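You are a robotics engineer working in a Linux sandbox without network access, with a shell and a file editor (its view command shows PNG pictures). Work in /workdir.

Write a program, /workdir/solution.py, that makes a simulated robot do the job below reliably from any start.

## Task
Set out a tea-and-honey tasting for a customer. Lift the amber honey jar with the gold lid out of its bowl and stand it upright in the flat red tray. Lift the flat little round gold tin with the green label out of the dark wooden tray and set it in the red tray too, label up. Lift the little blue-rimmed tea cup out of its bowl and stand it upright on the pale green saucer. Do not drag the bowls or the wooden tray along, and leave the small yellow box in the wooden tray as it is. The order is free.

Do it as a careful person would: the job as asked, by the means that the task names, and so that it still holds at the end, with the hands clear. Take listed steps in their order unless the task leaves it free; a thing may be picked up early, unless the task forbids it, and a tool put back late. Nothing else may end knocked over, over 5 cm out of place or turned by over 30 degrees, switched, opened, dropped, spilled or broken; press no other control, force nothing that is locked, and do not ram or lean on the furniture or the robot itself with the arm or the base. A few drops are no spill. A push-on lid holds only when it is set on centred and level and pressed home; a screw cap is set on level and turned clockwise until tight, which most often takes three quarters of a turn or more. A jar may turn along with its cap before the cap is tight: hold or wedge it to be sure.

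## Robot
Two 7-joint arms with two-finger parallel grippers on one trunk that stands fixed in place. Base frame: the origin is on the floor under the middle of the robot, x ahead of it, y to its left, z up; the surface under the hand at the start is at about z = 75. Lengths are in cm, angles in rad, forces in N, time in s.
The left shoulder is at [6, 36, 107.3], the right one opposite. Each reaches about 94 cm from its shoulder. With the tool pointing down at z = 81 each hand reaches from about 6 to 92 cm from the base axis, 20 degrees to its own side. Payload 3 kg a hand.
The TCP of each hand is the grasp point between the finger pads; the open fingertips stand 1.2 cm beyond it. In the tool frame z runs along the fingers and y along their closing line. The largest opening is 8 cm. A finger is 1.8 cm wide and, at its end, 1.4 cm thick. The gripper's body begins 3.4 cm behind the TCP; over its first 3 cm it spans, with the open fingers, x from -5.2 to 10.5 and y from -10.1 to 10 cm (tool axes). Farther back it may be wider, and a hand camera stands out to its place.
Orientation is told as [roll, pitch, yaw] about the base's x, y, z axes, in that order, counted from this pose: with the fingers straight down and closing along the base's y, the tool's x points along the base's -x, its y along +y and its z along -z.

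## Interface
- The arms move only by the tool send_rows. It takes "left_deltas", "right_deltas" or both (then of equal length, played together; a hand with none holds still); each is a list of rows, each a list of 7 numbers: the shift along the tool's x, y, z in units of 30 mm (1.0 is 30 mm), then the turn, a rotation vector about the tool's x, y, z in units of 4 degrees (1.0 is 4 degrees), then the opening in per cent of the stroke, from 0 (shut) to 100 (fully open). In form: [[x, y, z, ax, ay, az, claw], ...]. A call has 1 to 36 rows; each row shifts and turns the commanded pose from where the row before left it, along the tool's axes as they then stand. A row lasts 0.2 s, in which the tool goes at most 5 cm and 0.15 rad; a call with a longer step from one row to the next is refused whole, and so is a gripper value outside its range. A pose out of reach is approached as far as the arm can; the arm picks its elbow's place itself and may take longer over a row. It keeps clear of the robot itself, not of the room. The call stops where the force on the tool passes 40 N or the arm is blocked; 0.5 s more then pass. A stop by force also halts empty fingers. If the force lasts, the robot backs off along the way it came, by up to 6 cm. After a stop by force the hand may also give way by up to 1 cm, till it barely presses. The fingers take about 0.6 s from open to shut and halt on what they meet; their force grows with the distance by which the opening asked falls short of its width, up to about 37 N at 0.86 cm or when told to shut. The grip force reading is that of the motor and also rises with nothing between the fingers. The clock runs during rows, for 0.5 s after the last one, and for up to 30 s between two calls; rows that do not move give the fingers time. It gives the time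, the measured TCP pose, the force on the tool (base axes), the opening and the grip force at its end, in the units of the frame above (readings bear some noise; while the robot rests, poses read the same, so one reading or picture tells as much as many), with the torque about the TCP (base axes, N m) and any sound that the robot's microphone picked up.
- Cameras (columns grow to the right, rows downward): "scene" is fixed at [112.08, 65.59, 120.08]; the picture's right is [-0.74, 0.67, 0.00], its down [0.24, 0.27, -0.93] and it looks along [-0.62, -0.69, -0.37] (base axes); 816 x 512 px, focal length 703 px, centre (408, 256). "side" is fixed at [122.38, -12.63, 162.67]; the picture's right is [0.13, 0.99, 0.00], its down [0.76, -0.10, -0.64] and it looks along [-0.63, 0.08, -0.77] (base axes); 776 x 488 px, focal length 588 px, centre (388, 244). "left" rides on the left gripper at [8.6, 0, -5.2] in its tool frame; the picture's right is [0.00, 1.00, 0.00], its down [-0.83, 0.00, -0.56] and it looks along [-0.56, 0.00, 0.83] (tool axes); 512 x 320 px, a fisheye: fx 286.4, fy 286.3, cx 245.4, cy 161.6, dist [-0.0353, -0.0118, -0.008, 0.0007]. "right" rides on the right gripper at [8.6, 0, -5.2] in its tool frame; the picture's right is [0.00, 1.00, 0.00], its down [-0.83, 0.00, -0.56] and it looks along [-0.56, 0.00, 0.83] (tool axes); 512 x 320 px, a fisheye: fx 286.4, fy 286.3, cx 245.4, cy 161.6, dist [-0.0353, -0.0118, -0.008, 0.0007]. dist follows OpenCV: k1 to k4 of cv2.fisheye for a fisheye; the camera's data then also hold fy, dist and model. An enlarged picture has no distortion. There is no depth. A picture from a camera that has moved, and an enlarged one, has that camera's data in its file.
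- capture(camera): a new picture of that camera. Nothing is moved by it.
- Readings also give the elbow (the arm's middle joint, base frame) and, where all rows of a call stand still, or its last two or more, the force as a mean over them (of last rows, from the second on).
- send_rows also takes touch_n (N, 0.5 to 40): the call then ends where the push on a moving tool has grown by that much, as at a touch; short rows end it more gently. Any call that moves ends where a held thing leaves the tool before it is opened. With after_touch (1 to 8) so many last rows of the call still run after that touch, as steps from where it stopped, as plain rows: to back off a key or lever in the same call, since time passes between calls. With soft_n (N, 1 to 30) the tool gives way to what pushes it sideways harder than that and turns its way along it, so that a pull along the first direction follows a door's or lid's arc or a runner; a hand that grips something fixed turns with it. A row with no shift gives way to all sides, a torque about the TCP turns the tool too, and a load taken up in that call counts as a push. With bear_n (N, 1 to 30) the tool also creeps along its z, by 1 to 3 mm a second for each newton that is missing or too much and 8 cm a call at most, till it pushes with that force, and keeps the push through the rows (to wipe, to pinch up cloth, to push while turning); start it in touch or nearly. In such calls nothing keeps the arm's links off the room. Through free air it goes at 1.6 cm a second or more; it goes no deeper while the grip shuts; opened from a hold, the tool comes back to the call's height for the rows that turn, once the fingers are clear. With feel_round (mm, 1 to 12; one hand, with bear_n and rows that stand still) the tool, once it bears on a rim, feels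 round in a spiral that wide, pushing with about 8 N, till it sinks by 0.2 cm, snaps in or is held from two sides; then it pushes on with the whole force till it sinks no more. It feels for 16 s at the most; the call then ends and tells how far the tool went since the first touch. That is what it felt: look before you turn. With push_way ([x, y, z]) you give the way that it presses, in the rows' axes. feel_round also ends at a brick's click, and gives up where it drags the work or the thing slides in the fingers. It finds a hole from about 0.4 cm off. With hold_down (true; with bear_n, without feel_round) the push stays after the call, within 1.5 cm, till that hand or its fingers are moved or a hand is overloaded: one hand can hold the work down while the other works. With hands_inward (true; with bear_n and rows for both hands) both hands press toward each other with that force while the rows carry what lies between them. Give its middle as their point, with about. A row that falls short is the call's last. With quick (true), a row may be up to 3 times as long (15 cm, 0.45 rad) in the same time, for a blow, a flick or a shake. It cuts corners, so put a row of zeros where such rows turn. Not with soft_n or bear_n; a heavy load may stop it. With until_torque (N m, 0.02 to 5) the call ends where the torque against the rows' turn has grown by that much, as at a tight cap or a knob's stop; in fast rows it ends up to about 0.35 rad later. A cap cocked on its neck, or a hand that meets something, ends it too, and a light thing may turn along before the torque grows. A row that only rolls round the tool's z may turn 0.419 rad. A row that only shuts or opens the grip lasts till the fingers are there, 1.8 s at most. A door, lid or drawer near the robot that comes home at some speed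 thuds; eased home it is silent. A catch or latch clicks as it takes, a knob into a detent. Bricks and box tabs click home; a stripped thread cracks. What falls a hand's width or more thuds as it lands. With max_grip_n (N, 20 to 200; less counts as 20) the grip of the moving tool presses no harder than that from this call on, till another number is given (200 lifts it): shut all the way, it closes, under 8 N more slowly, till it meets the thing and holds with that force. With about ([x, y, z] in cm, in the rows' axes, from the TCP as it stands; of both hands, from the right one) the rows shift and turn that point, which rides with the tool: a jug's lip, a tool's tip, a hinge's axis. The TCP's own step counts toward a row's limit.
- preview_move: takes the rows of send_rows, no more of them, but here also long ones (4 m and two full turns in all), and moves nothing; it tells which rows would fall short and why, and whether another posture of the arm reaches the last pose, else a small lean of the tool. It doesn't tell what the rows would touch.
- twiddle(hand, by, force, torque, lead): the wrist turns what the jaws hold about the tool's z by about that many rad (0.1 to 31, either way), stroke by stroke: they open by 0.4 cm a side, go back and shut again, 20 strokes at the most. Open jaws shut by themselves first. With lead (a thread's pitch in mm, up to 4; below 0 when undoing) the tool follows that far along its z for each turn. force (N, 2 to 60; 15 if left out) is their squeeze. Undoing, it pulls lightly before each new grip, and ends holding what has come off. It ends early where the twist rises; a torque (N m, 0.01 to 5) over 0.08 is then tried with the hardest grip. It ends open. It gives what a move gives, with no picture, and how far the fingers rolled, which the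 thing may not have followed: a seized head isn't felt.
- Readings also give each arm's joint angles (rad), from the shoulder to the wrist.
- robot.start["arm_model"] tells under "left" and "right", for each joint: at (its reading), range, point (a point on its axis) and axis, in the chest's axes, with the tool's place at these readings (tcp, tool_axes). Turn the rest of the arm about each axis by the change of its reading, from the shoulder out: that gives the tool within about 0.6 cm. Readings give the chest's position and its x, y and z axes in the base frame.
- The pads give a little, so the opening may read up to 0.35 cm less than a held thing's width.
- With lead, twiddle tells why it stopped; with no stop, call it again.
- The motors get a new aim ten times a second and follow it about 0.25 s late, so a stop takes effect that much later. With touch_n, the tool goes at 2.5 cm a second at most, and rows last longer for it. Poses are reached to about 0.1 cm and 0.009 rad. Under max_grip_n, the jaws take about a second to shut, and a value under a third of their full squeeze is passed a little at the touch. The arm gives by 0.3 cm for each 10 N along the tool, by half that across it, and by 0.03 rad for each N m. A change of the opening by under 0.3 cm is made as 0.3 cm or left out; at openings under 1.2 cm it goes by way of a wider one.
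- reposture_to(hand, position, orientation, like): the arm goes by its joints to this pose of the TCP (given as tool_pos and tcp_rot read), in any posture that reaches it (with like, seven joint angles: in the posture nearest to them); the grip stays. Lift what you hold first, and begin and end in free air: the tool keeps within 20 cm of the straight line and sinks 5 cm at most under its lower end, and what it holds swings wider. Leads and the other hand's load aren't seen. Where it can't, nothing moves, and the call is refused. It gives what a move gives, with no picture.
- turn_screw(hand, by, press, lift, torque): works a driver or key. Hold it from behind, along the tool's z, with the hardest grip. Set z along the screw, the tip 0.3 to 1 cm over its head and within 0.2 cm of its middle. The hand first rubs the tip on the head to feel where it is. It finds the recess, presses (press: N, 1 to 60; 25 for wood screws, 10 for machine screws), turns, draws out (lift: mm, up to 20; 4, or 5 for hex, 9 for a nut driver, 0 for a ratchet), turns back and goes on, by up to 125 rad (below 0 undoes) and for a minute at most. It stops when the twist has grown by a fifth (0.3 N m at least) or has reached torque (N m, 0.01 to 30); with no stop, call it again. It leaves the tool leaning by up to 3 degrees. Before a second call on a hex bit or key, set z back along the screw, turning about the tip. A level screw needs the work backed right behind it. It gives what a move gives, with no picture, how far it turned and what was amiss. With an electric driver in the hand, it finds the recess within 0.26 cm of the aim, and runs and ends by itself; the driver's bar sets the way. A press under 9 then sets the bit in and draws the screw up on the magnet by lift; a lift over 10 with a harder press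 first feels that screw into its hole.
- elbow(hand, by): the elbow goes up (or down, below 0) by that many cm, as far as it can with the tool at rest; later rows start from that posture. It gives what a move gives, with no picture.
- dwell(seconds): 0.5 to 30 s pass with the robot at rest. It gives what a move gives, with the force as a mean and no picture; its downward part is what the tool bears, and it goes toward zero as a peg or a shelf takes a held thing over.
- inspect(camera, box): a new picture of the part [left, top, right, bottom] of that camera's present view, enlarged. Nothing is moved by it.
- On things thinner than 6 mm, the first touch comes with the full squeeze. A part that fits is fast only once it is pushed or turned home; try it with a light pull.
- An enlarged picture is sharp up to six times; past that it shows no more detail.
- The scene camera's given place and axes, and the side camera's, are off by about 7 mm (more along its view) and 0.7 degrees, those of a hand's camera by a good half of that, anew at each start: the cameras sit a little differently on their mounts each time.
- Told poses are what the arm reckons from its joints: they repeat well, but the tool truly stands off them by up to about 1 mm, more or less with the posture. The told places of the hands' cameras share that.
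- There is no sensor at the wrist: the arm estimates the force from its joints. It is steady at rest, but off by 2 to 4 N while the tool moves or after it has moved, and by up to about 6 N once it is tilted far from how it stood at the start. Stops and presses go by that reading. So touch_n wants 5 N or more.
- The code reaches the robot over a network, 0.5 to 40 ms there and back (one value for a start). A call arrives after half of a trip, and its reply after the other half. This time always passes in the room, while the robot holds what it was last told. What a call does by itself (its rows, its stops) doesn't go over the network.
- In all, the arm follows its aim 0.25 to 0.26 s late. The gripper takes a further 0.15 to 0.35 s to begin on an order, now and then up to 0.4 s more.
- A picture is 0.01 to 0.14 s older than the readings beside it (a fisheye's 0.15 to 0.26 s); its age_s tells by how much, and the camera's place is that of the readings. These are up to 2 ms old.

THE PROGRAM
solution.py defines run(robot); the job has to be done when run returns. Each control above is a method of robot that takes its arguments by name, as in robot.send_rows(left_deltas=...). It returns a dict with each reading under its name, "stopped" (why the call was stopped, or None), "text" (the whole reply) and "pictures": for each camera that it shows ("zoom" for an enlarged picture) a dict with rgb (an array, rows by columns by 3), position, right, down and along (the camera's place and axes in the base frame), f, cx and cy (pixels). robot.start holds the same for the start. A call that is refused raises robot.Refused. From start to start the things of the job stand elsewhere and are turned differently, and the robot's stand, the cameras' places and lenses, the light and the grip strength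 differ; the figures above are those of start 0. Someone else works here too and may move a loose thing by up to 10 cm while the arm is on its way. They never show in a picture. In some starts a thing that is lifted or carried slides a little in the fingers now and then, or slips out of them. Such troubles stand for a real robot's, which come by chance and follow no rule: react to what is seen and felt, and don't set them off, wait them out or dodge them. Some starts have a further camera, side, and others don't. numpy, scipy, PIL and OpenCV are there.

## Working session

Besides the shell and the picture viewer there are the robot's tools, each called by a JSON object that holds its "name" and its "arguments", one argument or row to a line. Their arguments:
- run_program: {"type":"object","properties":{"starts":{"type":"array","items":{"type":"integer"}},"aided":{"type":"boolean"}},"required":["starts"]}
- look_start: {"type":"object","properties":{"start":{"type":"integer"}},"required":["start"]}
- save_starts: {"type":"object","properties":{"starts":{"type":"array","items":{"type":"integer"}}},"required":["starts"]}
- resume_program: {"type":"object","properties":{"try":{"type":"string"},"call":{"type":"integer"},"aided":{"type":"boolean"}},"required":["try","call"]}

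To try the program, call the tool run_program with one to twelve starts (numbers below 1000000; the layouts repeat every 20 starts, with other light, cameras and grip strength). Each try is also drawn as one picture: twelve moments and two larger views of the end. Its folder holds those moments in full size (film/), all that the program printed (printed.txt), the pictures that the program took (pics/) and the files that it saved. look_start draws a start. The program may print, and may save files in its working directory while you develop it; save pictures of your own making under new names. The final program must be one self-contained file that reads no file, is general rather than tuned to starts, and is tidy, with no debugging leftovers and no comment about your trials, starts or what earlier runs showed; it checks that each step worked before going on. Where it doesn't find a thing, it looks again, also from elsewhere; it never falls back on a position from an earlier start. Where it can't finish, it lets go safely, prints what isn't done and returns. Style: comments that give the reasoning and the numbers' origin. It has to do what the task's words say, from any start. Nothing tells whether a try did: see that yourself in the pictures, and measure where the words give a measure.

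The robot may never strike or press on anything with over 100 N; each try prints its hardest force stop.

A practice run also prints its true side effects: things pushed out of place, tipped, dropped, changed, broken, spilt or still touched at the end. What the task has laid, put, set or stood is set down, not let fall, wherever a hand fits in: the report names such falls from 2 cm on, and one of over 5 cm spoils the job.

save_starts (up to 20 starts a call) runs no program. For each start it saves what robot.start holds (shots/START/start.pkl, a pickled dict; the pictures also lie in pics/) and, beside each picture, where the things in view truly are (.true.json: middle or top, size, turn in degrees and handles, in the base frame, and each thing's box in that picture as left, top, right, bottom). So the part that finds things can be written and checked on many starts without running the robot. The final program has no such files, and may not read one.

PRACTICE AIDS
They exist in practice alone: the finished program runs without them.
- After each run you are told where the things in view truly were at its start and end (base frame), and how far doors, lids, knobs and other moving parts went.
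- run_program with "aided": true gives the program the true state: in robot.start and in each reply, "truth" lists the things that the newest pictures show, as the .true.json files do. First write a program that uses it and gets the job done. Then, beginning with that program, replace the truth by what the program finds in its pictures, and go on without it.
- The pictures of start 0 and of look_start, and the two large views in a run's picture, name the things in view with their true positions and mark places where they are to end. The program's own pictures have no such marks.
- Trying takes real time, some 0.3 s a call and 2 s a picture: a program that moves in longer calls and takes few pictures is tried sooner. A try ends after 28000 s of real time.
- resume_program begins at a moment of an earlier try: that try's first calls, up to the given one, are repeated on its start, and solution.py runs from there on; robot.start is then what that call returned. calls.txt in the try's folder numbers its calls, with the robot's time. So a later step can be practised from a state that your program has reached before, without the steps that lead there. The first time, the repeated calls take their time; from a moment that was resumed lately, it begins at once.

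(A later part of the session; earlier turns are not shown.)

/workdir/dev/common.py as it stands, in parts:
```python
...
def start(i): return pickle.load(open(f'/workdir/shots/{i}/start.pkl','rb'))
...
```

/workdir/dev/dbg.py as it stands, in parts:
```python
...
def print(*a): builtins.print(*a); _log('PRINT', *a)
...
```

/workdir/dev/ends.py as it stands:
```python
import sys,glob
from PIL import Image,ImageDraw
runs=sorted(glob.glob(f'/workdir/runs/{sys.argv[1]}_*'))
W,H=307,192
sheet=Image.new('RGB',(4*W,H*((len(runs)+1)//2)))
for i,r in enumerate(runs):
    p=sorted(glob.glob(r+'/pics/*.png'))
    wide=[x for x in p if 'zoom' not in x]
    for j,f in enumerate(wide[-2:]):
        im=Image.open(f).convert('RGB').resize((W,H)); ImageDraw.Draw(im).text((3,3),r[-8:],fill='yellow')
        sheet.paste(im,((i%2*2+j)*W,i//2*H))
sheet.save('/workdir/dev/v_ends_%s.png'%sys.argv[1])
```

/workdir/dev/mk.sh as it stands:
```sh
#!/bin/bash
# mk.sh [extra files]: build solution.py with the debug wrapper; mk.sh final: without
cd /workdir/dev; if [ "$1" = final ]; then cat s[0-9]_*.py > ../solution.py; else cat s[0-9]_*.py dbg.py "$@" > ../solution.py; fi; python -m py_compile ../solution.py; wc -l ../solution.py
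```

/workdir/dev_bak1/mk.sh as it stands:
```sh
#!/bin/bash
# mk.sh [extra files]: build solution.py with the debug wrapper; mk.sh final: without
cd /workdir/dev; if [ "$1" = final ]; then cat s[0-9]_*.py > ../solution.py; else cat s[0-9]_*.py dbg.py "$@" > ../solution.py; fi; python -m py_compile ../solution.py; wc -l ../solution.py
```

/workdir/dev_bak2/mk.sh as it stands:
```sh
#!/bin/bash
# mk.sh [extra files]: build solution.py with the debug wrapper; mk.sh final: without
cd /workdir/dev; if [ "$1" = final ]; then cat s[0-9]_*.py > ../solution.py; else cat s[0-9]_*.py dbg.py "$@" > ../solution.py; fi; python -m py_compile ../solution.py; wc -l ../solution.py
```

View /workdir/dev/v_ends_024.png

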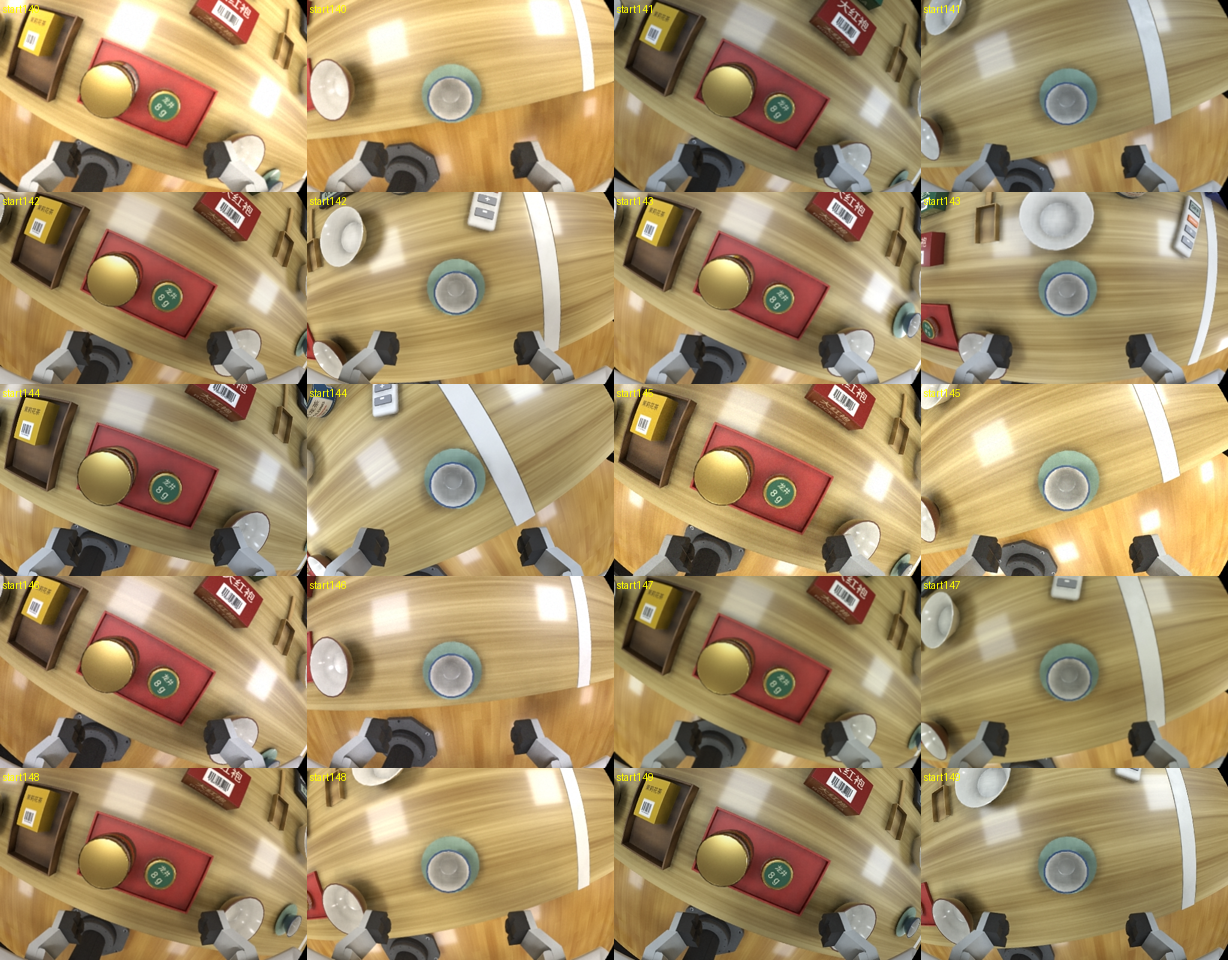

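{"name": "run_program", "arguments": {
  "starts": [150,151,152,153,154,155,156,157,158,159]
}}

```text
start 150: the program ran to its end; ended at 217 s after 153 calls; force stops 0; side effects: none; picture: runs/025_start150/film.png
truly, at the start (base frame, cm): honey jar middle [74.0, 39.3, 81.6], turned -90.0 degrees; void card tray bed top [74.0, 0.0, 75.4], turned -90.0 degrees; sample tea tin middle [70.0, 22.3, 76.9], turned -90.0 degrees; tea cup middle [71.0, -20.7, 77.8], turned -90.0 degrees; saucer middle [69.2, -49.2, 75.6], turned -171.0 degrees; tea sample box middle [77.3, 22.3, 77.6], turned -90.0 degrees; tea bowl middle [74.0, 39.3, 77.9], turned -90.0 degrees; tin tray middle [74.0, 22.3, 76.5], turned -90.0 degrees; tea bowl middle [71.0, -20.7, 77.9], turned -90.0 degrees; open gift box front flap middle [96.2, 17.0, 91.2], turned to 100.0 degrees (shut 0.0, open 170.0); void card tray middle [74.0, 0.0, 75.6], turned -90.0 degrees; tea box sleeve middle [92.0, 40.0, 75.1], turned -92.0 degrees
truly, at the end (base frame, cm): honey jar middle [74.3, 5.2, 80.1], turned -123.0 degrees; void card tray bed top [74.0, 0.0, 75.4], turned -90.0 degrees; sample tea tin middle [74.3, -3.2, 76.9], turned -111.0 degrees; tea cup middle [69.3, -49.3, 78.3], turned -112.0 degrees; saucer middle [69.2, -49.2, 75.6], turned -171.0 degrees; tea sample box middle [77.3, 22.3, 77.6], turned -90.0 degrees; tea bowl middle [74.0, 39.3, 77.9], turned -90.0 degrees
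truly, parts that move: open gift box front flap turns from 0 (shut) to 170 (open) degrees: 100 at the start, 100 to 100 on the way, 100 at the end; open gift box rear flap turns from 0 (shut) to 170 (open) degrees: 100 at the start, 100 to 100 on the way, 100 at the end; air conditioner remote minus key slides from 0 (shut) to 2 (open) mm: -0 at the start, -0 to -0 on the way, -0 at the end; air conditioner remote plus key slides from 0 (shut) to 2 (open) mm: -0 at the start, -0 to -0 on the way, -0 at the end; tea scale tare key slides from 0 (shut) to 2 (open) mm: -0 at the start, -0 to -0 on the way, -0 at the end; air conditioner remote power key slides from 0 (shut) to 2 (open) mm: -0 at the start, -0 to -0 on the way, -0 at the end

start 151: the program ran to its end; ended at 213 s after 150 calls; force stops 0; side effects: none; picture: runs/025_start151/film.png
truly, at the start (base frame, cm): honey jar middle [74.0, 34.3, 81.6], turned -90.0 degrees; void card tray bed top [74.0, -5.0, 75.4], turned -90.0 degrees; sample tea tin middle [70.0, 17.3, 76.9], turned -90.0 degrees; tea cup middle [71.0, -25.7, 77.8], turned -90.0 degrees; saucer middle [72.2, -50.4, 75.6], turned -45.0 degrees; tea sample box middle [77.3, 17.3, 77.6], turned -90.0 degrees; tin tray middle [74.0, 17.3, 76.5], turned -90.0 degrees; tea bowl middle [74.0, 34.3, 77.9], turned -90.0 degrees; tea bowl middle [71.0, -25.7, 77.9], turned -90.0 degrees; open gift box front flap middle [96.2, 12.0, 91.2], turned to 100.0 degrees (shut 0.0, open 170.0); void card tray middle [74.0, -5.0, 75.6], turned -90.0 degrees; tea box sleeve middle [92.0, 35.0, 75.1], turned -92.0 degrees; open gift box middle [103.0, 12.0, 81.5], turned -90.0 degrees; tea carton middle [93.0, -11.0, 77.5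], turned -97.0 degrees; open gift box rear flap middle [109.8, 12.0, 91.2], turned to 100.0 degrees (shut 0.0, open 170.0)
truly, at the end (base frame, cm): honey jar middle [74.1, 0.3, 80.1], turned -120.0 degrees; void card tray bed top [74.0, -5.0, 75.4], turned -90.0 degrees; sample tea tin middle [74.1, -8.0, 76.9], turned -110.0 degrees; tea cup middle [72.3, -50.3, 78.3], turned -109.0 degrees; saucer middle [72.2, -50.4, 75.6], turned -45.0 degrees; tea sample box middle [77.3, 17.3, 77.6], turned -90.0 degrees; tea bowl middle [74.0, 34.3, 77.9], turned -90.0 degrees; tea bowl middle [71.0, -25.7, 77.9], turned -90.0 degrees
truly, parts that move: open gift box front flap turns from 0 (shut) to 170 (open) degrees: 100 at the start, 100 to 100 on the way, 100 at the end; open gift box rear flap turns from 0 (shut) to 170 (open) degrees: 100 at the start, 100 to 100 on the way, 100 at the end; air conditioner remote minus key slides from 0 (shut) to 2 (open) mm: -0 at the start, -0 to -0 on the way, -0 at the end; tea scale tare key slides from 0 (shut) to 2 (open) mm: -0 at the start, -0 to -0 on the way, -0 at the end; air conditioner remote plus key slides from 0 (shut) to 2 (open) mm: -0 at the start, -0 to -0 on the way, -0 at the end; air conditioner remote power key slides from 0 (shut) to 2 (open) mm: -0 at the start, -0 to -0 on the way, -0 at the end

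start 152: the program ran to its end; ended at 284 s after 195 calls; force stops 0; side effects: none; picture: runs/025_start152/film.png
truly, at the start (base frame, cm): honey jar middle [74.0, 34.3, 81.6], turned -90.0 degrees; void card tray bed top [74.0, -5.0, 75.4], turned -90.0 degrees; sample tea tin middle [70.0, 17.3, 76.9], turned -90.0 degrees; tea cup middle [71.0, -25.7, 77.8], turned -90.0 degrees; saucer middle [71.4, -60.3, 75.6], turned -74.0 degrees; tea sample box middle [77.3, 17.3, 77.6], turned -90.0 degrees; tin tray middle [74.0, 17.3, 76.5], turned -90.0 degrees; open gift box front flap middle [96.2, 12.0, 91.2], turned to 100.0 degrees (shut 0.0, open 170.0); tea bowl middle [74.0, 34.3, 77.9], turned -90.0 degrees; void card tray middle [74.0, -5.0, 75.6], turned -90.0 degrees; tea bowl middle [71.0, -25.7, 77.9], turned -90.0 degrees; open gift box middle [103.0, 12.0, 81.5], turned -90.0 degrees; tea box sleeve middle [92.0, 35.0, 75.1], turned -92.0 degrees; open gift box rear flap middle [109.8, 12.0, 91.2], turned to 100.0 degrees (shut 0.0, open 170.0); tea carton middle [93.0, -11.0, 77.5], turned -97.0 degrees
truly, at the end (base frame, cm): honey jar middle [74.0, -0.8, 80.1], turned -127.0 degrees; void card tray bed top [74.1, -6.0, 75.4], turned -88.0 degrees; sample tea tin middle [74.6, -9.0, 76.9], turned 136.0 degrees; tea cup middle [71.5, -60.3, 78.3], turned -118.0 degrees; saucer middle [71.4, -60.3, 75.6], turned -74.0 degrees; tea sample box middle [77.3, 17.3, 77.6], turned -90.0 degrees; tea bowl middle [74.0, 34.0, 77.9], turned -90.0 degrees; tea bowl middle [71.0, -25.7, 77.9], turned -90.0 degrees
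truly, parts that move: open gift box front flap turns from 0 (shut) to 170 (open) degrees: 100 at the start, 100 to 100 on the way, 100 at the end; open gift box rear flap turns from 0 (shut) to 170 (open) degrees: 100 at the start, 100 to 100 on the way, 100 at the end; air conditioner remote minus key slides from 0 (shut) to 2 (open) mm: -0 at the start, -0 to -0 on the way, -0 at the end; tea scale tare key slides from 0 (shut) to 2 (open) mm: -0 at the start, -0 to -0 on the way, -0 at the end; air conditioner remote plus key slides from 0 (shut) to 2 (open) mm: -0 at the start, -0 to -0 on the way, -0 at the end; air conditioner remote power key slides from 0 (shut) to 2 (open) mm: -0 at the start, -0 to -0 on the way, -0 at the end
Looking again, as the tea tin is not in the fingers.
Looking again, as the left hand did not get to [73.9 -5.  96. ].
Looking again, as the honey jar is not in the fingers.

start 153: the program ran to its end; ended at 225 s after 161 calls; force stops 0; side effects: none; picture: runs/025_start153/film.png
truly, at the start (base frame, cm): honey jar middle [74.0, 29.4, 81.6], turned -90.0 degrees; void card tray bed top [74.0, -10.0, 75.4], turned -90.0 degrees; sample tea tin middle [70.0, 12.3, 76.9], turned -90.0 degrees; tea cup middle [71.0, -30.6, 77.8], turned -90.0 degrees; saucer middle [74.5, -59.4, 75.6], turned 35.0 degrees; tea sample box middle [77.3, 12.3, 77.6], turned -90.0 degrees; tea bowl middle [71.0, -30.6, 77.9], turned -90.0 degrees; tea bowl middle [74.0, 29.4, 77.9], turned -90.0 degrees; tin tray middle [74.0, 12.3, 76.5], turned -90.0 degrees; open gift box front flap middle [96.2, 7.0, 91.2], turned to 100.0 degrees (shut 0.0, open 170.0); void card tray middle [74.0, -10.0, 75.6], turned -90.0 degrees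; tea box sleeve middle [92.0, 30.0, 75.1], turned -92.0 degrees
truly, at the end (base frame, cm): honey jar middle [74.1, -4.6, 80.1], turned -119.0 degrees; void card tray bed top [74.0, -10.0, 75.4], turned -90.0 degrees; sample tea tin middle [73.9, -12.8, 76.9], turned -117.0 degrees; tea cup middle [74.4, -59.2, 78.3], turned -109.0 degrees; saucer middle [74.5, -59.4, 75.6], turned 35.0 degrees; tea sample box middle [77.3, 12.4, 77.6], turned -90.0 degrees; tea bowl middle [71.0, -30.6, 77.9], turned -90.0 degrees; tea bowl middle [74.0, 29.4, 77.9], turned -90.0 degrees
truly, parts that move: open gift box front flap turns from 0 (shut) to 170 (open) degrees: 100 at the start, 100 to 100 on the way, 100 at the end; open gift box rear flap turns from 0 (shut) to 170 (open) degrees: 100 at the start, 100 to 100 on the way, 100 at the end; tea scale tare key slides from 0 (shut) to 2 (open) mm: -0 at the start, -0 to -0 on the way, -0 at the end; air conditioner remote minus key slides from 0 (shut) to 2 (open) mm: -0 at the start, -0 to -0 on the way, -0 at the end; air conditioner remote plus key slides from 0 (shut) to 2 (open) mm: -0 at the start, -0 to -0 on the way, -0 at the end; air conditioner remote power key slides from 0 (shut) to 2 (open) mm: -0 at the start, -0 to -0 on the way, -0 at the end

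start 154: the program ran to its end; ended at 221 s after 161 calls; force stops 0; side effects: none; picture: runs/025_start154/film.png
truly, at the start (base frame, cm): honey jar middle [74.0, 39.3, 81.6], turned -90.0 degrees; void card tray bed top [74.0, 0.0, 75.4], turned -90.0 degrees; sample tea tin middle [70.0, 22.3, 76.9], turned -90.0 degrees; tea cup middle [71.0, -20.7, 77.8], turned -90.0 degrees; saucer middle [76.4, -56.7, 75.6], turned -72.0 degrees; tea sample box middle [77.3, 22.3, 77.6], turned -90.0 degrees; tea bowl middle [71.0, -20.7, 77.9], turned -90.0 degrees; tin tray middle [74.0, 22.3, 76.5], turned -90.0 degrees; tea bowl middle [74.0, 39.3, 77.9], turned -90.0 degrees; void card tray middle [74.0, 0.0, 75.6], turned -90.0 degrees; open gift box front flap middle [96.2, 17.0, 91.2], turned to 100.0 degrees (shut 0.0, open 170.0)
truly, at the end (base frame, cm): honey jar middle [74.2, 5.2, 80.1], turned -121.0 degrees; void card tray bed top [74.0, 0.0, 75.4], turned -90.0 degrees; sample tea tin middle [74.2, -3.0, 76.9], turned -111.0 degrees; tea cup middle [70.0, -58.8, 78.3], turned -121.0 degrees; saucer middle [69.9, -59.0, 75.6], turned -97.0 degrees; tea sample box middle [77.3, 22.3, 77.6], turned -90.0 degrees; tea bowl middle [74.0, 39.3, 77.9], turned -90.0 degrees
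truly, parts that move: open gift box front flap turns from 0 (shut) to 170 (open) degrees: 100 at the start, 100 to 100 on the way, 100 at the end; open gift box rear flap turns from 0 (shut) to 170 (open) degrees: 100 at the start, 100 to 100 on the way, 100 at the end; air conditioner remote minus key slides from 0 (shut) to 2 (open) mm: -0 at the start, -0 to -0 on the way, -0 at the end; air conditioner remote plus key slides from 0 (shut) to 2 (open) mm: -0 at the start, -0 to -0 on the way, -0 at the end; tea scale tare key slides from 0 (shut) to 2 (open) mm: -0 at the start, -0 to -0 on the way, -0 at the end; air conditioner remote power key slides from 0 (shut) to 2 (open) mm: -0 at the start, -0 to -0 on the way, -0 at the end

start 155: the program ran to its end; ended at 214 s after 152 calls; force stops 0; side effects: none; picture: runs/025_start155/film.png
truly, at the start (base frame, cm): honey jar middle [74.0, 34.3, 81.6], turned -90.0 degrees; void card tray bed top [74.0, -5.0, 75.4], turned -90.0 degrees; sample tea tin middle [70.0, 17.3, 76.9], turned -90.0 degrees; tea cup middle [71.0, -25.7, 77.8], turned -90.0 degrees; saucer middle [73.0, -56.9, 75.6], turned 28.0 degrees; tea sample box middle [77.3, 17.3, 77.6], turned -90.0 degrees; tea bowl middle [71.0, -25.7, 77.9], turned -90.0 degrees; tin tray middle [74.0, 17.3, 76.5], turned -90.0 degrees; tea bowl middle [74.0, 34.3, 77.9], turned -90.0 degrees; void card tray middle [74.0, -5.0, 75.6], turned -90.0 degrees; open gift box front flap middle [96.2, 12.0, 91.2], turned to 100.0 degrees (shut 0.0, open 170.0)
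truly, at the end (base frame, cm): honey jar middle [73.9, 0.3, 80.1], turned -120.0 degrees; void card tray bed top [74.0, -5.0, 75.4], turned -90.0 degrees; sample tea tin middle [73.8, -8.0, 76.9], turned -111.0 degrees; tea cup middle [73.1, -56.8, 78.3], turned -112.0 degrees; saucer middle [73.0, -56.9, 75.6], turned 28.0 degrees; tea sample box middle [77.3, 17.3, 77.6], turned -90.0 degrees; tea bowl middle [74.0, 34.3, 77.9], turned -90.0 degrees; tea bowl middle [71.0, -25.7, 77.9], turned -90.0 degrees
truly, parts that move: open gift box front flap turns from 0 (shut) to 170 (open) degrees: 100 at the start, 100 to 100 on the way, 100 at the end; open gift box rear flap turns from 0 (shut) to 170 (open) degrees: 100 at the start, 100 to 100 on the way, 100 at the end; air conditioner remote minus key slides from 0 (shut) to 2 (open) mm: -0 at the start, -0 to -0 on the way, -0 at the end; tea scale tare key slides from 0 (shut) to 2 (open) mm: -0 at the start, -0 to -0 on the way, -0 at the end; air conditioner remote plus key slides from 0 (shut) to 2 (open) mm: -0 at the start, -0 to -0 on the way, -0 at the end; air conditioner remote power key slides from 0 (shut) to 2 (open) mm: -0 at the start, -0 to -0 on the way, -0 at the end

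start 156: the program ran to its end; ended at 306 s after 223 calls; force stops 0; side effects: none; picture: runs/025_start156/film.png
truly, at the start (base frame, cm): honey jar middle [74.0, 34.4, 81.6], turned -90.0 degrees; void card tray bed top [74.0, -5.0, 75.4], turned -90.0 degrees; sample tea tin middle [70.0, 17.3, 76.9], turned -90.0 degrees; tea cup middle [71.0, -25.6, 77.8], turned -90.0 degrees; saucer middle [75.4, -60.6, 75.6], turned -31.0 degrees; tea sample box middle [77.3, 17.3, 77.6], turned -90.0 degrees; tin tray middle [74.0, 17.3, 76.5], turned -90.0 degrees; tea bowl middle [74.0, 34.4, 77.9], turned -90.0 degrees; tea bowl middle [71.0, -25.6, 77.9], turned -90.0 degrees; void card tray middle [74.0, -5.0, 75.6], turned -90.0 degrees; open gift box front flap middle [96.2, 12.0, 91.2], turned to 100.0 degrees (shut 0.0, open 170.0); tea box sleeve middle [92.0, 35.0, 75.1], turned -92.0 degrees
truly, at the end (base frame, cm): honey jar middle [74.1, 0.3, 80.1], turned -123.0 degrees; void card tray bed top [74.0, -5.0, 75.4], turned -90.0 degrees; sample tea tin middle [74.0, -9.3, 76.9], turned -109.0 degrees; tea cup middle [75.6, -60.6, 78.3], turned -116.0 degrees; saucer middle [75.4, -60.6, 75.6], turned -31.0 degrees; tea sample box middle [77.3, 17.4, 77.6], turned -90.0 degrees; tea bowl middle [74.0, 34.3, 77.9], turned -90.0 degrees; tea bowl middle [71.0, -25.6, 77.9], turned -90.0 degrees
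truly, parts that move: open gift box front flap turns from 0 (shut) to 170 (open) degrees: 100 at the start, 100 to 100 on the way, 100 at the end; open gift box rear flap turns from 0 (shut) to 170 (open) degrees: 100 at the start, 100 to 100 on the way, 100 at the end; air conditioner remote minus key slides from 0 (shut) to 2 (open) mm: -0 at the start, -0 to -0 on the way, -0 at the end; tea scale tare key slides from 0 (shut) to 2 (open) mm: -0 at the start, -0 to -0 on the way, -0 at the end; air conditioner remote plus key slides from 0 (shut) to 2 (open) mm: -0 at the start, -0 to -0 on the way, -0 at the end; air conditioner remote power key slides from 0 (shut) to 2 (open) mm: -0 at the start, -0 to -0 on the way, -0 at the end
Looking again, as the tea tin does not show where it was.
Looking again, as the tea tin is not in the fingers.

start 157: the program ran to its end; ended at 216 s after 154 calls; force stops 0; side effects: none; picture: runs/025_start157/film.png
truly, at the start (base frame, cm): honey jar middle [74.0, 34.3, 81.6], turned -90.0 degrees; void card tray bed top [74.0, -5.0, 75.4], turned -90.0 degrees; sample tea tin middle [70.0, 17.3, 76.9], turned -90.0 degrees; tea cup middle [71.0, -25.7, 77.8], turned -90.0 degrees; saucer middle [66.7, -47.8, 75.6], turned -3.0 degrees; tea sample box middle [77.3, 17.3, 77.6], turned -90.0 degrees; tea bowl middle [71.0, -25.7, 77.9], turned -90.0 degrees; tin tray middle [74.0, 17.3, 76.5], turned -90.0 degrees; tea bowl middle [74.0, 34.3, 77.9], turned -90.0 degrees; void card tray middle [74.0, -5.0, 75.6], turned -90.0 degrees; open gift box front flap middle [96.2, 12.0, 91.2], turned to 100.0 degrees (shut 0.0, open 170.0)
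truly, at the end (base frame, cm): honey jar middle [74.3, 0.1, 80.1], turned -126.0 degrees; void card tray bed top [74.0, -5.0, 75.4], turned -90.0 degrees; sample tea tin middle [74.8, -8.4, 76.9], turned -111.0 degrees; tea cup middle [66.8, -47.7, 78.3], turned -107.0 degrees; saucer middle [66.7, -47.8, 75.6], turned -3.0 degrees; tea sample box middle [77.3, 17.3, 77.6], turned -90.0 degrees; tea bowl middle [74.0, 34.3, 77.9], turned -90.0 degrees; tea bowl middle [71.0, -25.7, 77.9], turned -90.0 degrees
truly, parts that move: open gift box front flap turns from 0 (shut) to 170 (open) degrees: 100 at the start, 100 to 100 on the way, 100 at the end; open gift box rear flap turns from 0 (shut) to 170 (open) degrees: 100 at the start, 100 to 100 on the way, 100 at the end; air conditioner remote minus key slides from 0 (shut) to 2 (open) mm: -0 at the start, -0 to -0 on the way, -0 at the end; tea scale tare key slides from 0 (shut) to 2 (open) mm: -0 at the start, -0 to -0 on the way, -0 at the end; air conditioner remote plus key slides from 0 (shut) to 2 (open) mm: -0 at the start, -0 to -0 on the way, -0 at the end; air conditioner remote power key slides from 0 (shut) to 2 (open) mm: -0 at the start, -0 to -0 on the way, -0 at the end

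start 158: the program ran to its end; ended at 246 s after 173 calls; force stops 0; side effects: none; picture: runs/025_start158/film.png
truly, at the start (base frame, cm): honey jar middle [79.0, 34.3, 81.6], turned -90.0 degrees; void card tray bed top [79.0, -5.0, 75.4], turned -90.0 degrees; sample tea tin middle [75.0, 17.3, 76.9], turned -90.0 degrees; tea cup middle [76.0, -25.7, 77.8], turned -90.0 degrees; saucer middle [74.1, -63.8, 75.6], turned 9.0 degrees; tea sample box middle [82.3, 17.3, 77.6], turned -90.0 degrees; tea bowl middle [79.0, 34.3, 77.9], turned -90.0 degrees; tin tray middle [79.0, 17.3, 76.5], turned -90.0 degrees; tea bowl middle [76.0, -25.7, 77.9], turned -90.0 degrees; open gift box front flap middle [101.2, 12.0, 91.2], turned to 100.0 degrees (shut 0.0, open 170.0)
truly, at the end (base frame, cm): honey jar middle [79.2, 0.3, 80.1], turned -119.0 degrees; void card tray bed top [79.0, -5.0, 75.4], turned -90.0 degrees; sample tea tin middle [79.1, -7.8, 76.9], turned -110.0 degrees; tea cup middle [74.4, -63.6, 78.3], turned -118.0 degrees; saucer middle [74.1, -63.8, 75.6], turned 9.0 degrees; tea sample box middle [82.3, 17.3, 77.6], turned -90.0 degrees; tea bowl middle [79.2, 34.4, 77.9], turned -89.0 degrees
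truly, parts that move: open gift box front flap turns from 0 (shut) to 170 (open) degrees: 100 at the start, 100 to 100 on the way, 100 at the end; tea scale tare key slides from 0 (shut) to 2 (open) mm: -0 at the start, -0 to -0 on the way, -0 at the end; open gift box rear flap turns from 0 (shut) to 170 (open) degrees: 100 at the start, 100 to 100 on the way, 100 at the end; air conditioner remote minus key slides from 0 (shut) to 2 (open) mm: -0 at the start, -0 to -0 on the way, -0 at the end; air conditioner remote plus key slides from 0 (shut) to 2 (open) mm: -0 at the start, -0 to -0 on the way, -0 at the end; air conditioner remote power key slides from 0 (shut) to 2 (open) mm: -0 at the start, -0 to -0 on the way, -0 at the end
Looking again, as the honey jar is not in the fingers.

start 159: the program ran to its end; ended at 240 s after 171 calls; force stops 0; side effects: none; picture: runs/025_start159/film.png
truly, at the start (base frame, cm): honey jar middle [69.0, 29.4, 81.6], turned -90.0 degrees; void card tray bed top [69.0, -10.0, 75.4], turned -90.0 degrees; sample tea tin middle [65.0, 12.3, 76.9], turned -90.0 degrees; tea cup middle [66.0, -30.6, 77.8], turned -90.0 degrees; saucer middle [75.0, -63.0, 75.6], turned -78.0 degrees; tea sample box middle [72.3, 12.3, 77.6], turned -90.0 degrees; tin tray middle [69.0, 12.3, 76.5], turned -90.0 degrees; tea bowl middle [69.0, 29.4, 77.9], turned -90.0 degrees; tea bowl middle [66.0, -30.6, 77.9], turned -90.0 degrees; void card tray middle [69.0, -10.0, 75.6], turned -90.0 degrees; open gift box front flap middle [91.2, 7.0, 91.2], turned to 100.0 degrees (shut 0.0, open 170.0)
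truly, at the end (base frame, cm): honey jar middle [69.1, -4.8, 80.1], turned -121.0 degrees; void card tray bed top [69.0, -10.0, 75.4], turned -90.0 degrees; sample tea tin middle [69.1, -12.9, 76.9], turned -127.0 degrees; tea cup middle [75.1, -63.1, 78.3], turned -113.0 degrees; saucer middle [75.0, -63.0, 75.6], turned -77.0 degrees; tea sample box middle [72.3, 12.3, 77.6], turned -90.0 degrees; tea bowl middle [66.0, -30.6, 77.9], turned -90.0 degrees; tea bowl middle [69.0, 29.4, 77.9], turned -90.0 degrees; air conditioner remote minus key middle [87.0, -71.1, 76.8], slid to -0.0 (shut 0.0, open 0.2)
truly, parts that move: open gift box front flap turns from 0 (shut) to 170 (open) degrees: 100 at the start, 100 to 100 on the way, 100 at the end; open gift box rear flap turns from 0 (shut) to 170 (open) degrees: 100 at the start, 100 to 100 on the way, 100 at the end; tea scale tare key slides from 0 (shut) to 2 (open) mm: -0 at the start, -0 to -0 on the way, -0 at the end; air conditioner remote minus key slides from 0 (shut) to 2 (open) mm: -0 at the start, -0 to -0 on the way, -0 at the end; air conditioner remote plus key slides from 0 (shut) to 2 (open) mm: -0 at the start, -0 to -0 on the way, -0 at the end; air conditioner remote power key slides from 0 (shut) to 2 (open) mm: -0 at the start, -0 to -0 on the way, -0 at the end
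Looking again, as the tea tin is not in the fingers.
```

```bash
cd /workdir/runs; python /workdir/dev/ends.py 025; sed -n 30,110p 025_start152/calls.txt | cut -c1-220
```

```text
30 50.7 s send_rows
31 50.7 s capture
32 51.4 s preview_move
33 53.7 s send_rows
34 53.7 s inspect
35 54.6 s send_rows
36 56.9 s send_rows
37 59.0 s send_rows
38 60.2 s send_rows
39 60.2 s capture
40 62.7 s send_rows
41 63.5 s send_rows
42 64.8 s send_rows
43 66.1 s send_rows
44 67.2 s send_rows
45 67.2 s capture
46 69.1 s send_rows
47 70.2 s send_rows
48 70.2 s inspect
49 72.9 s send_rows
50 74.0 s send_rows
51 74.0 s capture
52 76.0 s preview_move
53 80.2 s send_rows
54 82.3 s send_rows
55 82.3 s inspect
56 83.2 s send_rows
57 85.5 s send_rows
58 87.6 s send_rows
59 88.6 s send_rows
60 88.6 s capture
61 92.1 s send_rows
62 92.1 s capture
63 95.9 s send_rows
64 95.9 s capture
65 98.1 s send_rows
66 98.1 s capture
67 100.4 s send_rows
68 102.0 s send_rows
69 103.3 s send_rows
70 104.5 s send_rows
71 105.6 s send_rows
72 105.6 s capture
73 107.5 s send_rows
74 109.4 s send_rows
75 109.4 s inspect
76 112.4 s send_rows
77 113.5 s send_rows
78 113.5 s capture
79 116.5 s send_rows
80 117.6 s send_rows
81 117.6 s inspect
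82 122.8 s send_rows
83 124.0 s send_rows
84 124.0 s inspect
85 128.5 s send_rows
86 130.3 s send_rows
87 130.3 s capture
88 130.8 s preview_move
89 132.5 s send_rows
90 134.0 s send_rows
91 134.1 s inspect
92 135.0 s send_rows
93 138.1 s send_rows
94 140.2 s send_rows
95 141.8 s send_rows
96 142.7 s send_rows
97 145.4 s send_rows
98 146.6 s send_rows
99 146.6 s capture
100 149.5 s send_rows
101 150.6 s send_rows
102 150.7 s inspect
103 154.0 s send_rows
104 155.1 s send_rows
105 155.1 s inspect
106 161.3 s send_rows
107 162.4 s send_rows
108 162.4 s inspect
109 166.2 s send_rows
110 167.3 s send_rows
```

View /workdir/runs/025_start152/film.png

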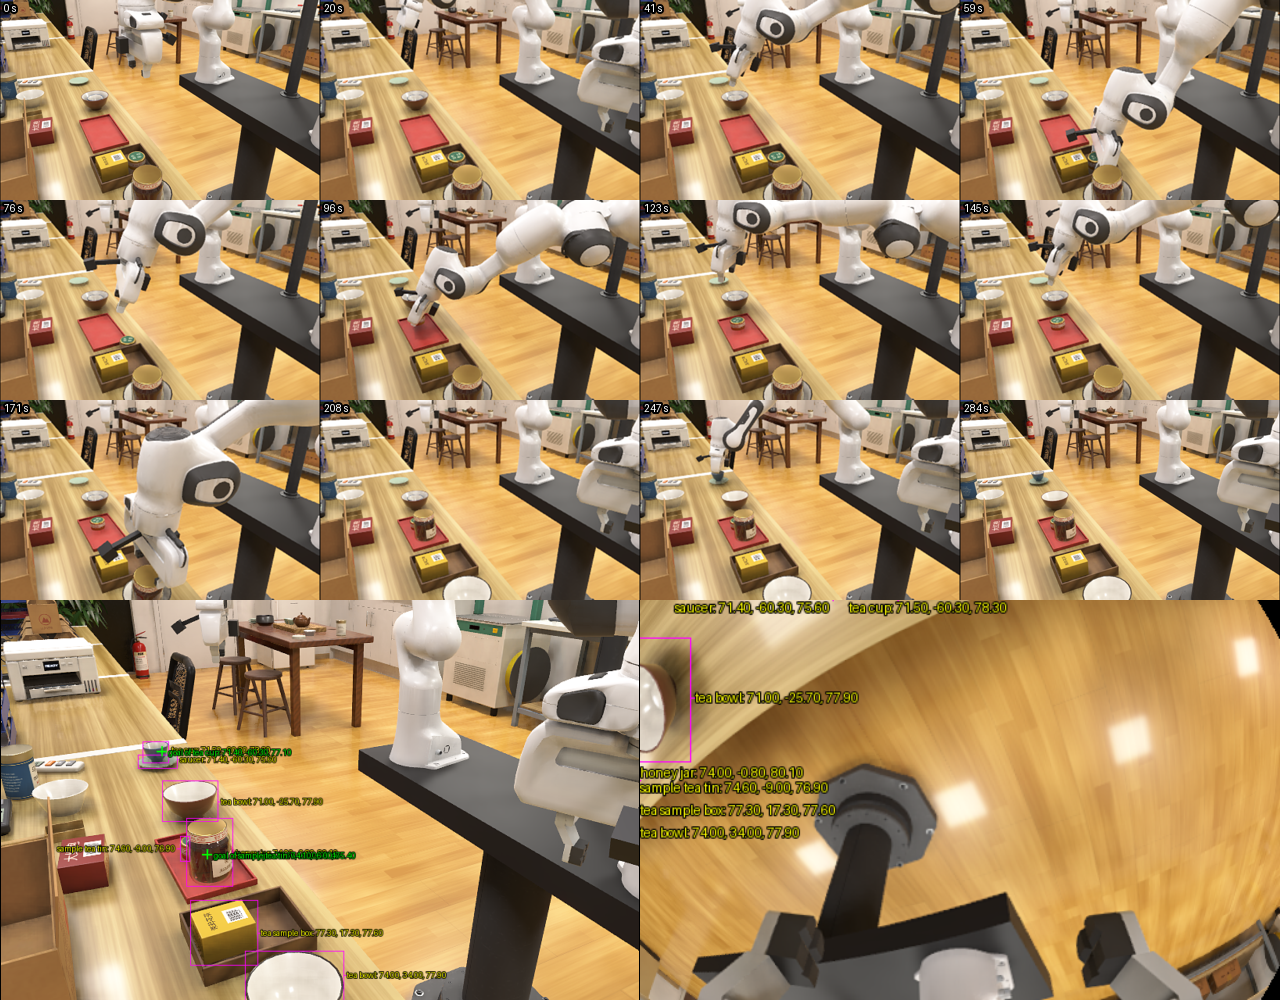

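View /workdir/dev/v_ends_025.png

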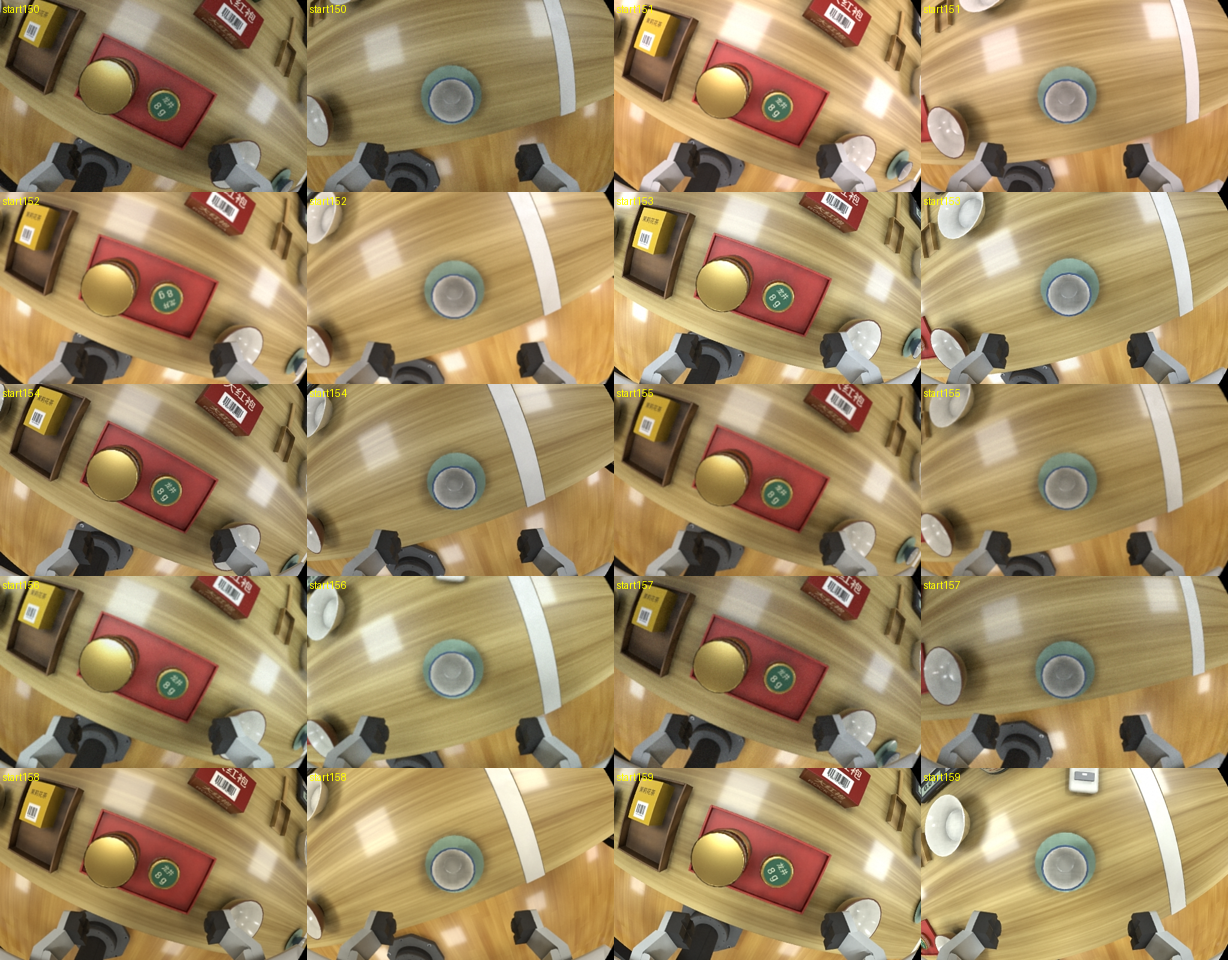

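```bash
cd /workdir; cmp solution.py dev/final_024.py && echo same
cat > solution.py <<'E'
def run(robot):
    print(robot.start.get("stopped"))
    print(robot.start["text"][:1100])
E
```

```text
same
```

{"name": "resume_program", "arguments": {
  "try": "025_start152",
  "call": 69
}}

```text
start 152: the program ran to its end; ended at 103 s after 0 calls; force stops 0; side effects: none; picture: runs/026_start152/film.png
truly, at the start (base frame, cm): honey jar middle [74.0, 34.3, 81.6], turned -90.0 degrees; void card tray bed top [74.0, -5.0, 75.4], turned -90.0 degrees; sample tea tin middle [70.0, 17.3, 76.9], turned -90.0 degrees; tea cup middle [71.0, -25.7, 77.8], turned -90.0 degrees; saucer middle [71.4, -60.3, 75.6], turned -74.0 degrees; tea sample box middle [77.3, 17.3, 77.6], turned -90.0 degrees; tin tray middle [74.0, 17.3, 76.5], turned -90.0 degrees; open gift box front flap middle [96.2, 12.0, 91.2], turned to 100.0 degrees (shut 0.0, open 170.0); tea bowl middle [74.0, 34.3, 77.9], turned -90.0 degrees; void card tray middle [74.0, -5.0, 75.6], turned -90.0 degrees; tea bowl middle [71.0, -25.7, 77.9], turned -90.0 degrees; open gift box middle [103.0, 12.0, 81.5], turned -90.0 degrees; tea box sleeve middle [92.0, 35.0, 75.1], turned -92.0 degrees; open gift box rear flap middle [109.8, 12.0, 91.2], turned to 100.0 degrees (shut 0.0, open 170.0); tea carton middle [93.0, -11.0, 77.5], turned -97.0 degrees
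truly, at the end (base frame, cm): honey jar middle [74.0, 34.3, 81.6], turned -90.0 degrees; void card tray bed top [74.1, -6.0, 75.4], turned -88.0 degrees; sample tea tin middle [74.6, -9.0, 76.9], turned 136.0 degrees; tea cup middle [71.0, -25.7, 77.8], turned -90.0 degrees; saucer middle [71.4, -60.3, 75.6], turned -74.0 degrees; tea sample box middle [77.3, 17.3, 77.6], turned -90.0 degrees; void card tray middle [74.1, -6.0, 75.6], turned -88.0 degrees; tea bowl middle [71.0, -25.7, 77.9], turned -90.0 degrees; tea carton middle [93.0, -11.0, 77.5], turned -97.0 degrees; open gift box front flap middle [96.2, 12.0, 91.2], turned to 100.0 degrees (shut 0.0, open 170.0); tin tray middle [74.0, 17.3, 76.5], turned -90.0 degrees; tea carton middle [105.0, -11.0, 77.5], turned -94.0 degrees; bamboo tea scoop middle [100.0, -28.0, 76.0], turned -90.0 degrees; open gift box middle [103.0, 12.0, 81.5], turned -90.0 degrees; open gift box rear flap middle [109.8, 12.0, 91.2], turned to 100.0 degrees (shut 0.0, open 170.0); weighing bowl middle [95.0, -41.0, 77.6], turned -90.0 degrees
truly, parts that move: open gift box front flap turns from 0 (shut) to 170 (open) degrees: 100 at the start, 100 to 100 on the way, 100 at the end; open gift box rear flap turns from 0 (shut) to 170 (open) degrees: 100 at the start, 100 to 100 on the way, 100 at the end; air conditioner remote minus key slides from 0 (shut) to 2 (open) mm: -0 at the start, -0 to -0 on the way, -0 at the end; tea scale tare key slides from 0 (shut) to 2 (open) mm: -0 at the start, -0 to -0 on the way, -0 at the end
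None
time_s: 103.3
left_tool_pos: [74.41, -8.8, 95.98]
left_tcp_rot: [0.0, 0.438, 2.566]
left_force: [0.3, -2.0, -3.1]
left_ft_torque: [0.23, -0.02, -0.11]
left_width: 7.02
left_grasp_force: 0.1
left_joint angles: [0.119, 0.902, 0.658, 1.307, -0.731, 0.698, -2.777]
left_elbow: [34.01, 27.62, 121.8]
right_tool_pos: [54.01, -55.95, 102.96]
right_tcp_rot: [0.002, 0.002, 2.709]
right_force: [0.5, 1.1, -0.1]
right_ft_torque: [-0.1, 0.06, 0.14]
right_width: 7.98
right_grasp_force: 0.3
right_joint angles: [-0.129, -0.038, -0.264, 2.227, -0.014, 0.951, -3.091]
right_elbow: [12.41, -39.01, 139.2]
left joints allow a turn about the tool's z of: [0.873, -5.585]
chest position: [0.02, -0.02, 107.3]
chest axes: [[1.0, 0.0, -0.0001], [0.0, 1.0, 0.0], [0.0001, 0.0, 1.0]]
```

{"name": "resume_program", "arguments": {
  "try": "025_start152",
  "call": 70
}}

```text
start 152: the program ran to its end; ended at 104 s after 0 calls; force stops 0; side effects: none; picture: runs/027_start152/film.png
truly, at the start (base frame, cm): honey jar middle [74.0, 34.3, 81.6], turned -90.0 degrees; void card tray bed top [74.0, -5.0, 75.4], turned -90.0 degrees; sample tea tin middle [70.0, 17.3, 76.9], turned -90.0 degrees; tea cup middle [71.0, -25.7, 77.8], turned -90.0 degrees; saucer middle [71.4, -60.3, 75.6], turned -74.0 degrees; tea sample box middle [77.3, 17.3, 77.6], turned -90.0 degrees; tin tray middle [74.0, 17.3, 76.5], turned -90.0 degrees; open gift box front flap middle [96.2, 12.0, 91.2], turned to 100.0 degrees (shut 0.0, open 170.0); tea bowl middle [74.0, 34.3, 77.9], turned -90.0 degrees; void card tray middle [74.0, -5.0, 75.6], turned -90.0 degrees; tea bowl middle [71.0, -25.7, 77.9], turned -90.0 degrees; open gift box middle [103.0, 12.0, 81.5], turned -90.0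 degrees; tea box sleeve middle [92.0, 35.0, 75.1], turned -92.0 degrees; open gift box rear flap middle [109.8, 12.0, 91.2], turned to 100.0 degrees (shut 0.0, open 170.0); tea carton middle [93.0, -11.0, 77.5], turned -97.0 degrees
truly, at the end (base frame, cm): honey jar middle [74.0, 34.3, 81.6], turned -90.0 degrees; void card tray bed top [74.1, -6.0, 75.4], turned -88.0 degrees; sample tea tin middle [74.6, -9.0, 76.9], turned 136.0 degrees; tea cup middle [71.0, -25.7, 77.8], turned -90.0 degrees; saucer middle [71.4, -60.3, 75.6], turned -74.0 degrees; tea sample box middle [77.3, 17.3, 77.6], turned -90.0 degrees; void card tray middle [74.1, -6.0, 75.6], turned -88.0 degrees; tea carton middle [93.0, -11.0, 77.5], turned -97.0 degrees; tea bowl middle [71.0, -25.7, 77.9], turned -90.0 degrees; open gift box front flap middle [96.2, 12.0, 91.2], turned to 100.0 degrees (shut 0.0, open 170.0); tin tray middle [74.0, 17.3, 76.5], turned -90.0 degrees; tea carton middle [105.0, -11.0, 77.5], turned -94.0 degrees; open gift box middle [103.0, 12.0, 81.5], turned -90.0 degrees; bamboo tea scoop middle [100.0, -28.0, 76.0], turned -90.0 degrees; open gift box rear flap middle [109.8, 12.0, 91.2], turned to 100.0 degrees (shut 0.0, open 170.0); tea bowl middle [74.0, 34.3, 77.9], turned -90.0 degrees
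truly, parts that move: open gift box front flap turns from 0 (shut) to 170 (open) degrees: 100 at the start, 100 to 100 on the way, 100 at the end; open gift box rear flap turns from 0 (shut) to 170 (open) degrees: 100 at the start, 100 to 100 on the way, 100 at the end
None
time_s: 104.5
left_tool_pos: [74.11, -5.9, 95.98]
left_tcp_rot: [0.006, 0.386, 2.59]
left_force: [-0.8, -2.2, -1.0]
left_ft_torque: [0.14, 0.01, -0.22]
left_width: 8.01
left_grasp_force: 0.1
left_joint angles: [0.063, 0.859, 0.674, 1.37, -0.698, 0.735, -2.791]
left_elbow: [33.81, 29.12, 123.1]
right_tool_pos: [54.02, -55.92, 102.96]
right_tcp_rot: [0.002, 0.002, 2.709]
right_force: [1.0, 0.5, -0.2]
right_ft_torque: [0.09, -0.01, 0.13]
right_width: 7.98
right_grasp_force: 0.3
right_joint angles: [-0.127, -0.038, -0.264, 2.227, -0.014, 0.949, -3.091]
right_elbow: [12.41, -39.01, 139.2]
left joints allow a turn about the tool's z of: [0.873, -5.585]
chest position: [0.01, -0.02, 107.3]
chest axes: [[1.0, 0.0, 0.0], [0.0, 1.0, 0.0], [0.0, 0.0, 1.0]]
```

{"name": "resume_program", "arguments": {
  "try": "025_start152",
  "call": 41
}}

```text
start 152: the program ran to its end; ended at 64 s after 0 calls; force stops 0; side effects: none; picture: runs/028_start152/film.png
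truly, at the start (base frame, cm): honey jar middle [74.0, 34.3, 81.6], turned -90.0 degrees; void card tray bed top [74.0, -5.0, 75.4], turned -90.0 degrees; sample tea tin middle [70.0, 17.3, 76.9], turned -90.0 degrees; tea cup middle [71.0, -25.7, 77.8], turned -90.0 degrees; saucer middle [71.4, -60.3, 75.6], turned -74.0 degrees; tea sample box middle [77.3, 17.3, 77.6], turned -90.0 degrees; tin tray middle [74.0, 17.3, 76.5], turned -90.0 degrees; open gift box front flap middle [96.2, 12.0, 91.2], turned to 100.0 degrees (shut 0.0, open 170.0); tea bowl middle [74.0, 34.3, 77.9], turned -90.0 degrees; void card tray middle [74.0, -5.0, 75.6], turned -90.0 degrees; tea bowl middle [71.0, -25.7, 77.9], turned -90.0 degrees; open gift box middle [103.0, 12.0, 81.5], turned -90.0 degrees; tea box sleeve middle [92.0, 35.0, 75.1], turned -92.0 degrees; open gift box rear flap middle [109.8, 12.0, 91.2], turned to 100.0 degrees (shut 0.0, open 170.0); tea carton middle [93.0, -11.0, 77.5], turned -97.0 degrees
truly, at the end (base frame, cm): honey jar middle [74.0, 34.3, 81.6], turned -90.0 degrees; void card tray bed top [74.1, -6.0, 75.4], turned -88.0 degrees; sample tea tin middle [69.0, 7.4, 76.5], turned -111.0 degrees; tea cup middle [71.0, -25.7, 77.8], turned -90.0 degrees; saucer middle [71.4, -60.3, 75.6], turned -74.0 degrees; tea sample box middle [77.3, 17.3, 77.6], turned -90.0 degrees; tin tray middle [74.0, 17.3, 76.5], turned -90.0 degrees; void card tray middle [74.1, -6.0, 75.6], turned -88.0 degrees; tea bowl middle [74.0, 34.3, 77.9], turned -90.0 degrees; open gift box front flap middle [96.2, 12.0, 91.2], turned to 100.0 degrees (shut 0.0, open 170.0); tea carton middle [93.0, -11.0, 77.5], turned -97.0 degrees; open gift box middle [103.0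, 12.0, 81.5], turned -90.0 degrees; tea bowl middle [71.0, -25.7, 77.9], turned -90.0 degrees; tea box sleeve middle [92.0, 35.0, 75.1], turned -92.0 degrees; open gift box rear flap middle [109.8, 12.0, 91.2], turned to 100.0 degrees (shut 0.0, open 170.0); tea box sleeve middle [99.5, 34.6, 75.1], turned -92.0 degrees
truly, parts that move: open gift box front flap turns from 0 (shut) to 170 (open) degrees: 100 at the start, 100 to 100 on the way, 100 at the end; open gift box rear flap turns from 0 (shut) to 170 (open) degrees: 100 at the start, 100 to 100 on the way, 100 at the end; air conditioner remote minus key slides from 0 (shut) to 2 (open) mm: -0 at the start, -0 to -0 on the way, -0 at the end; tea scale tare key slides from 0 (shut) to 2 (open) mm: -0 at the start, -0 to -0 on the way, -0 at the end
stopped in row 2 (left hand): the held thing left the tool; the commanded pose is now the measured one
time_s: 63.5
left_tool_pos: [68.45, 8.55, 86.52]
left_tcp_rot: [-0.001, 0.349, 2.775]
left_force: [-0.3, -1.3, -1.4]
left_ft_torque: [0.21, 0.12, -0.18]
left_width: 0.0
left_grasp_force: 16.8
left_joint angles: [0.037, 0.613, 0.363, 1.925, -0.597, 0.333, -2.669]
left_elbow: [30.31, 32.22, 128.7]
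right_tool_pos: [54.04, -55.95, 102.94]
right_tcp_rot: [0.002, 0.002, 2.709]
right_force: [0.7, 0.9, -1.8]
right_ft_torque: [-0.02, 0.03, 0.24]
right_width: 7.98
right_grasp_force: 0.3
right_joint angles: [-0.127, -0.037, -0.264, 2.225, -0.014, 0.949, -3.091]
right_elbow: [12.41, -39.01, 139.2]
left joints allow a turn about the tool's z of: [1.222, -5.76]
chest position: [0.03, -0.02, 107.3]
chest axes: [[1.0, 0.0, -0.0002], [0.0, 1.0, 0.0], [0.0002, 0.0, 1.0]]
stopped in row 2 (left hand): the held thing left the tool; the commanded pose is now the measured one
```

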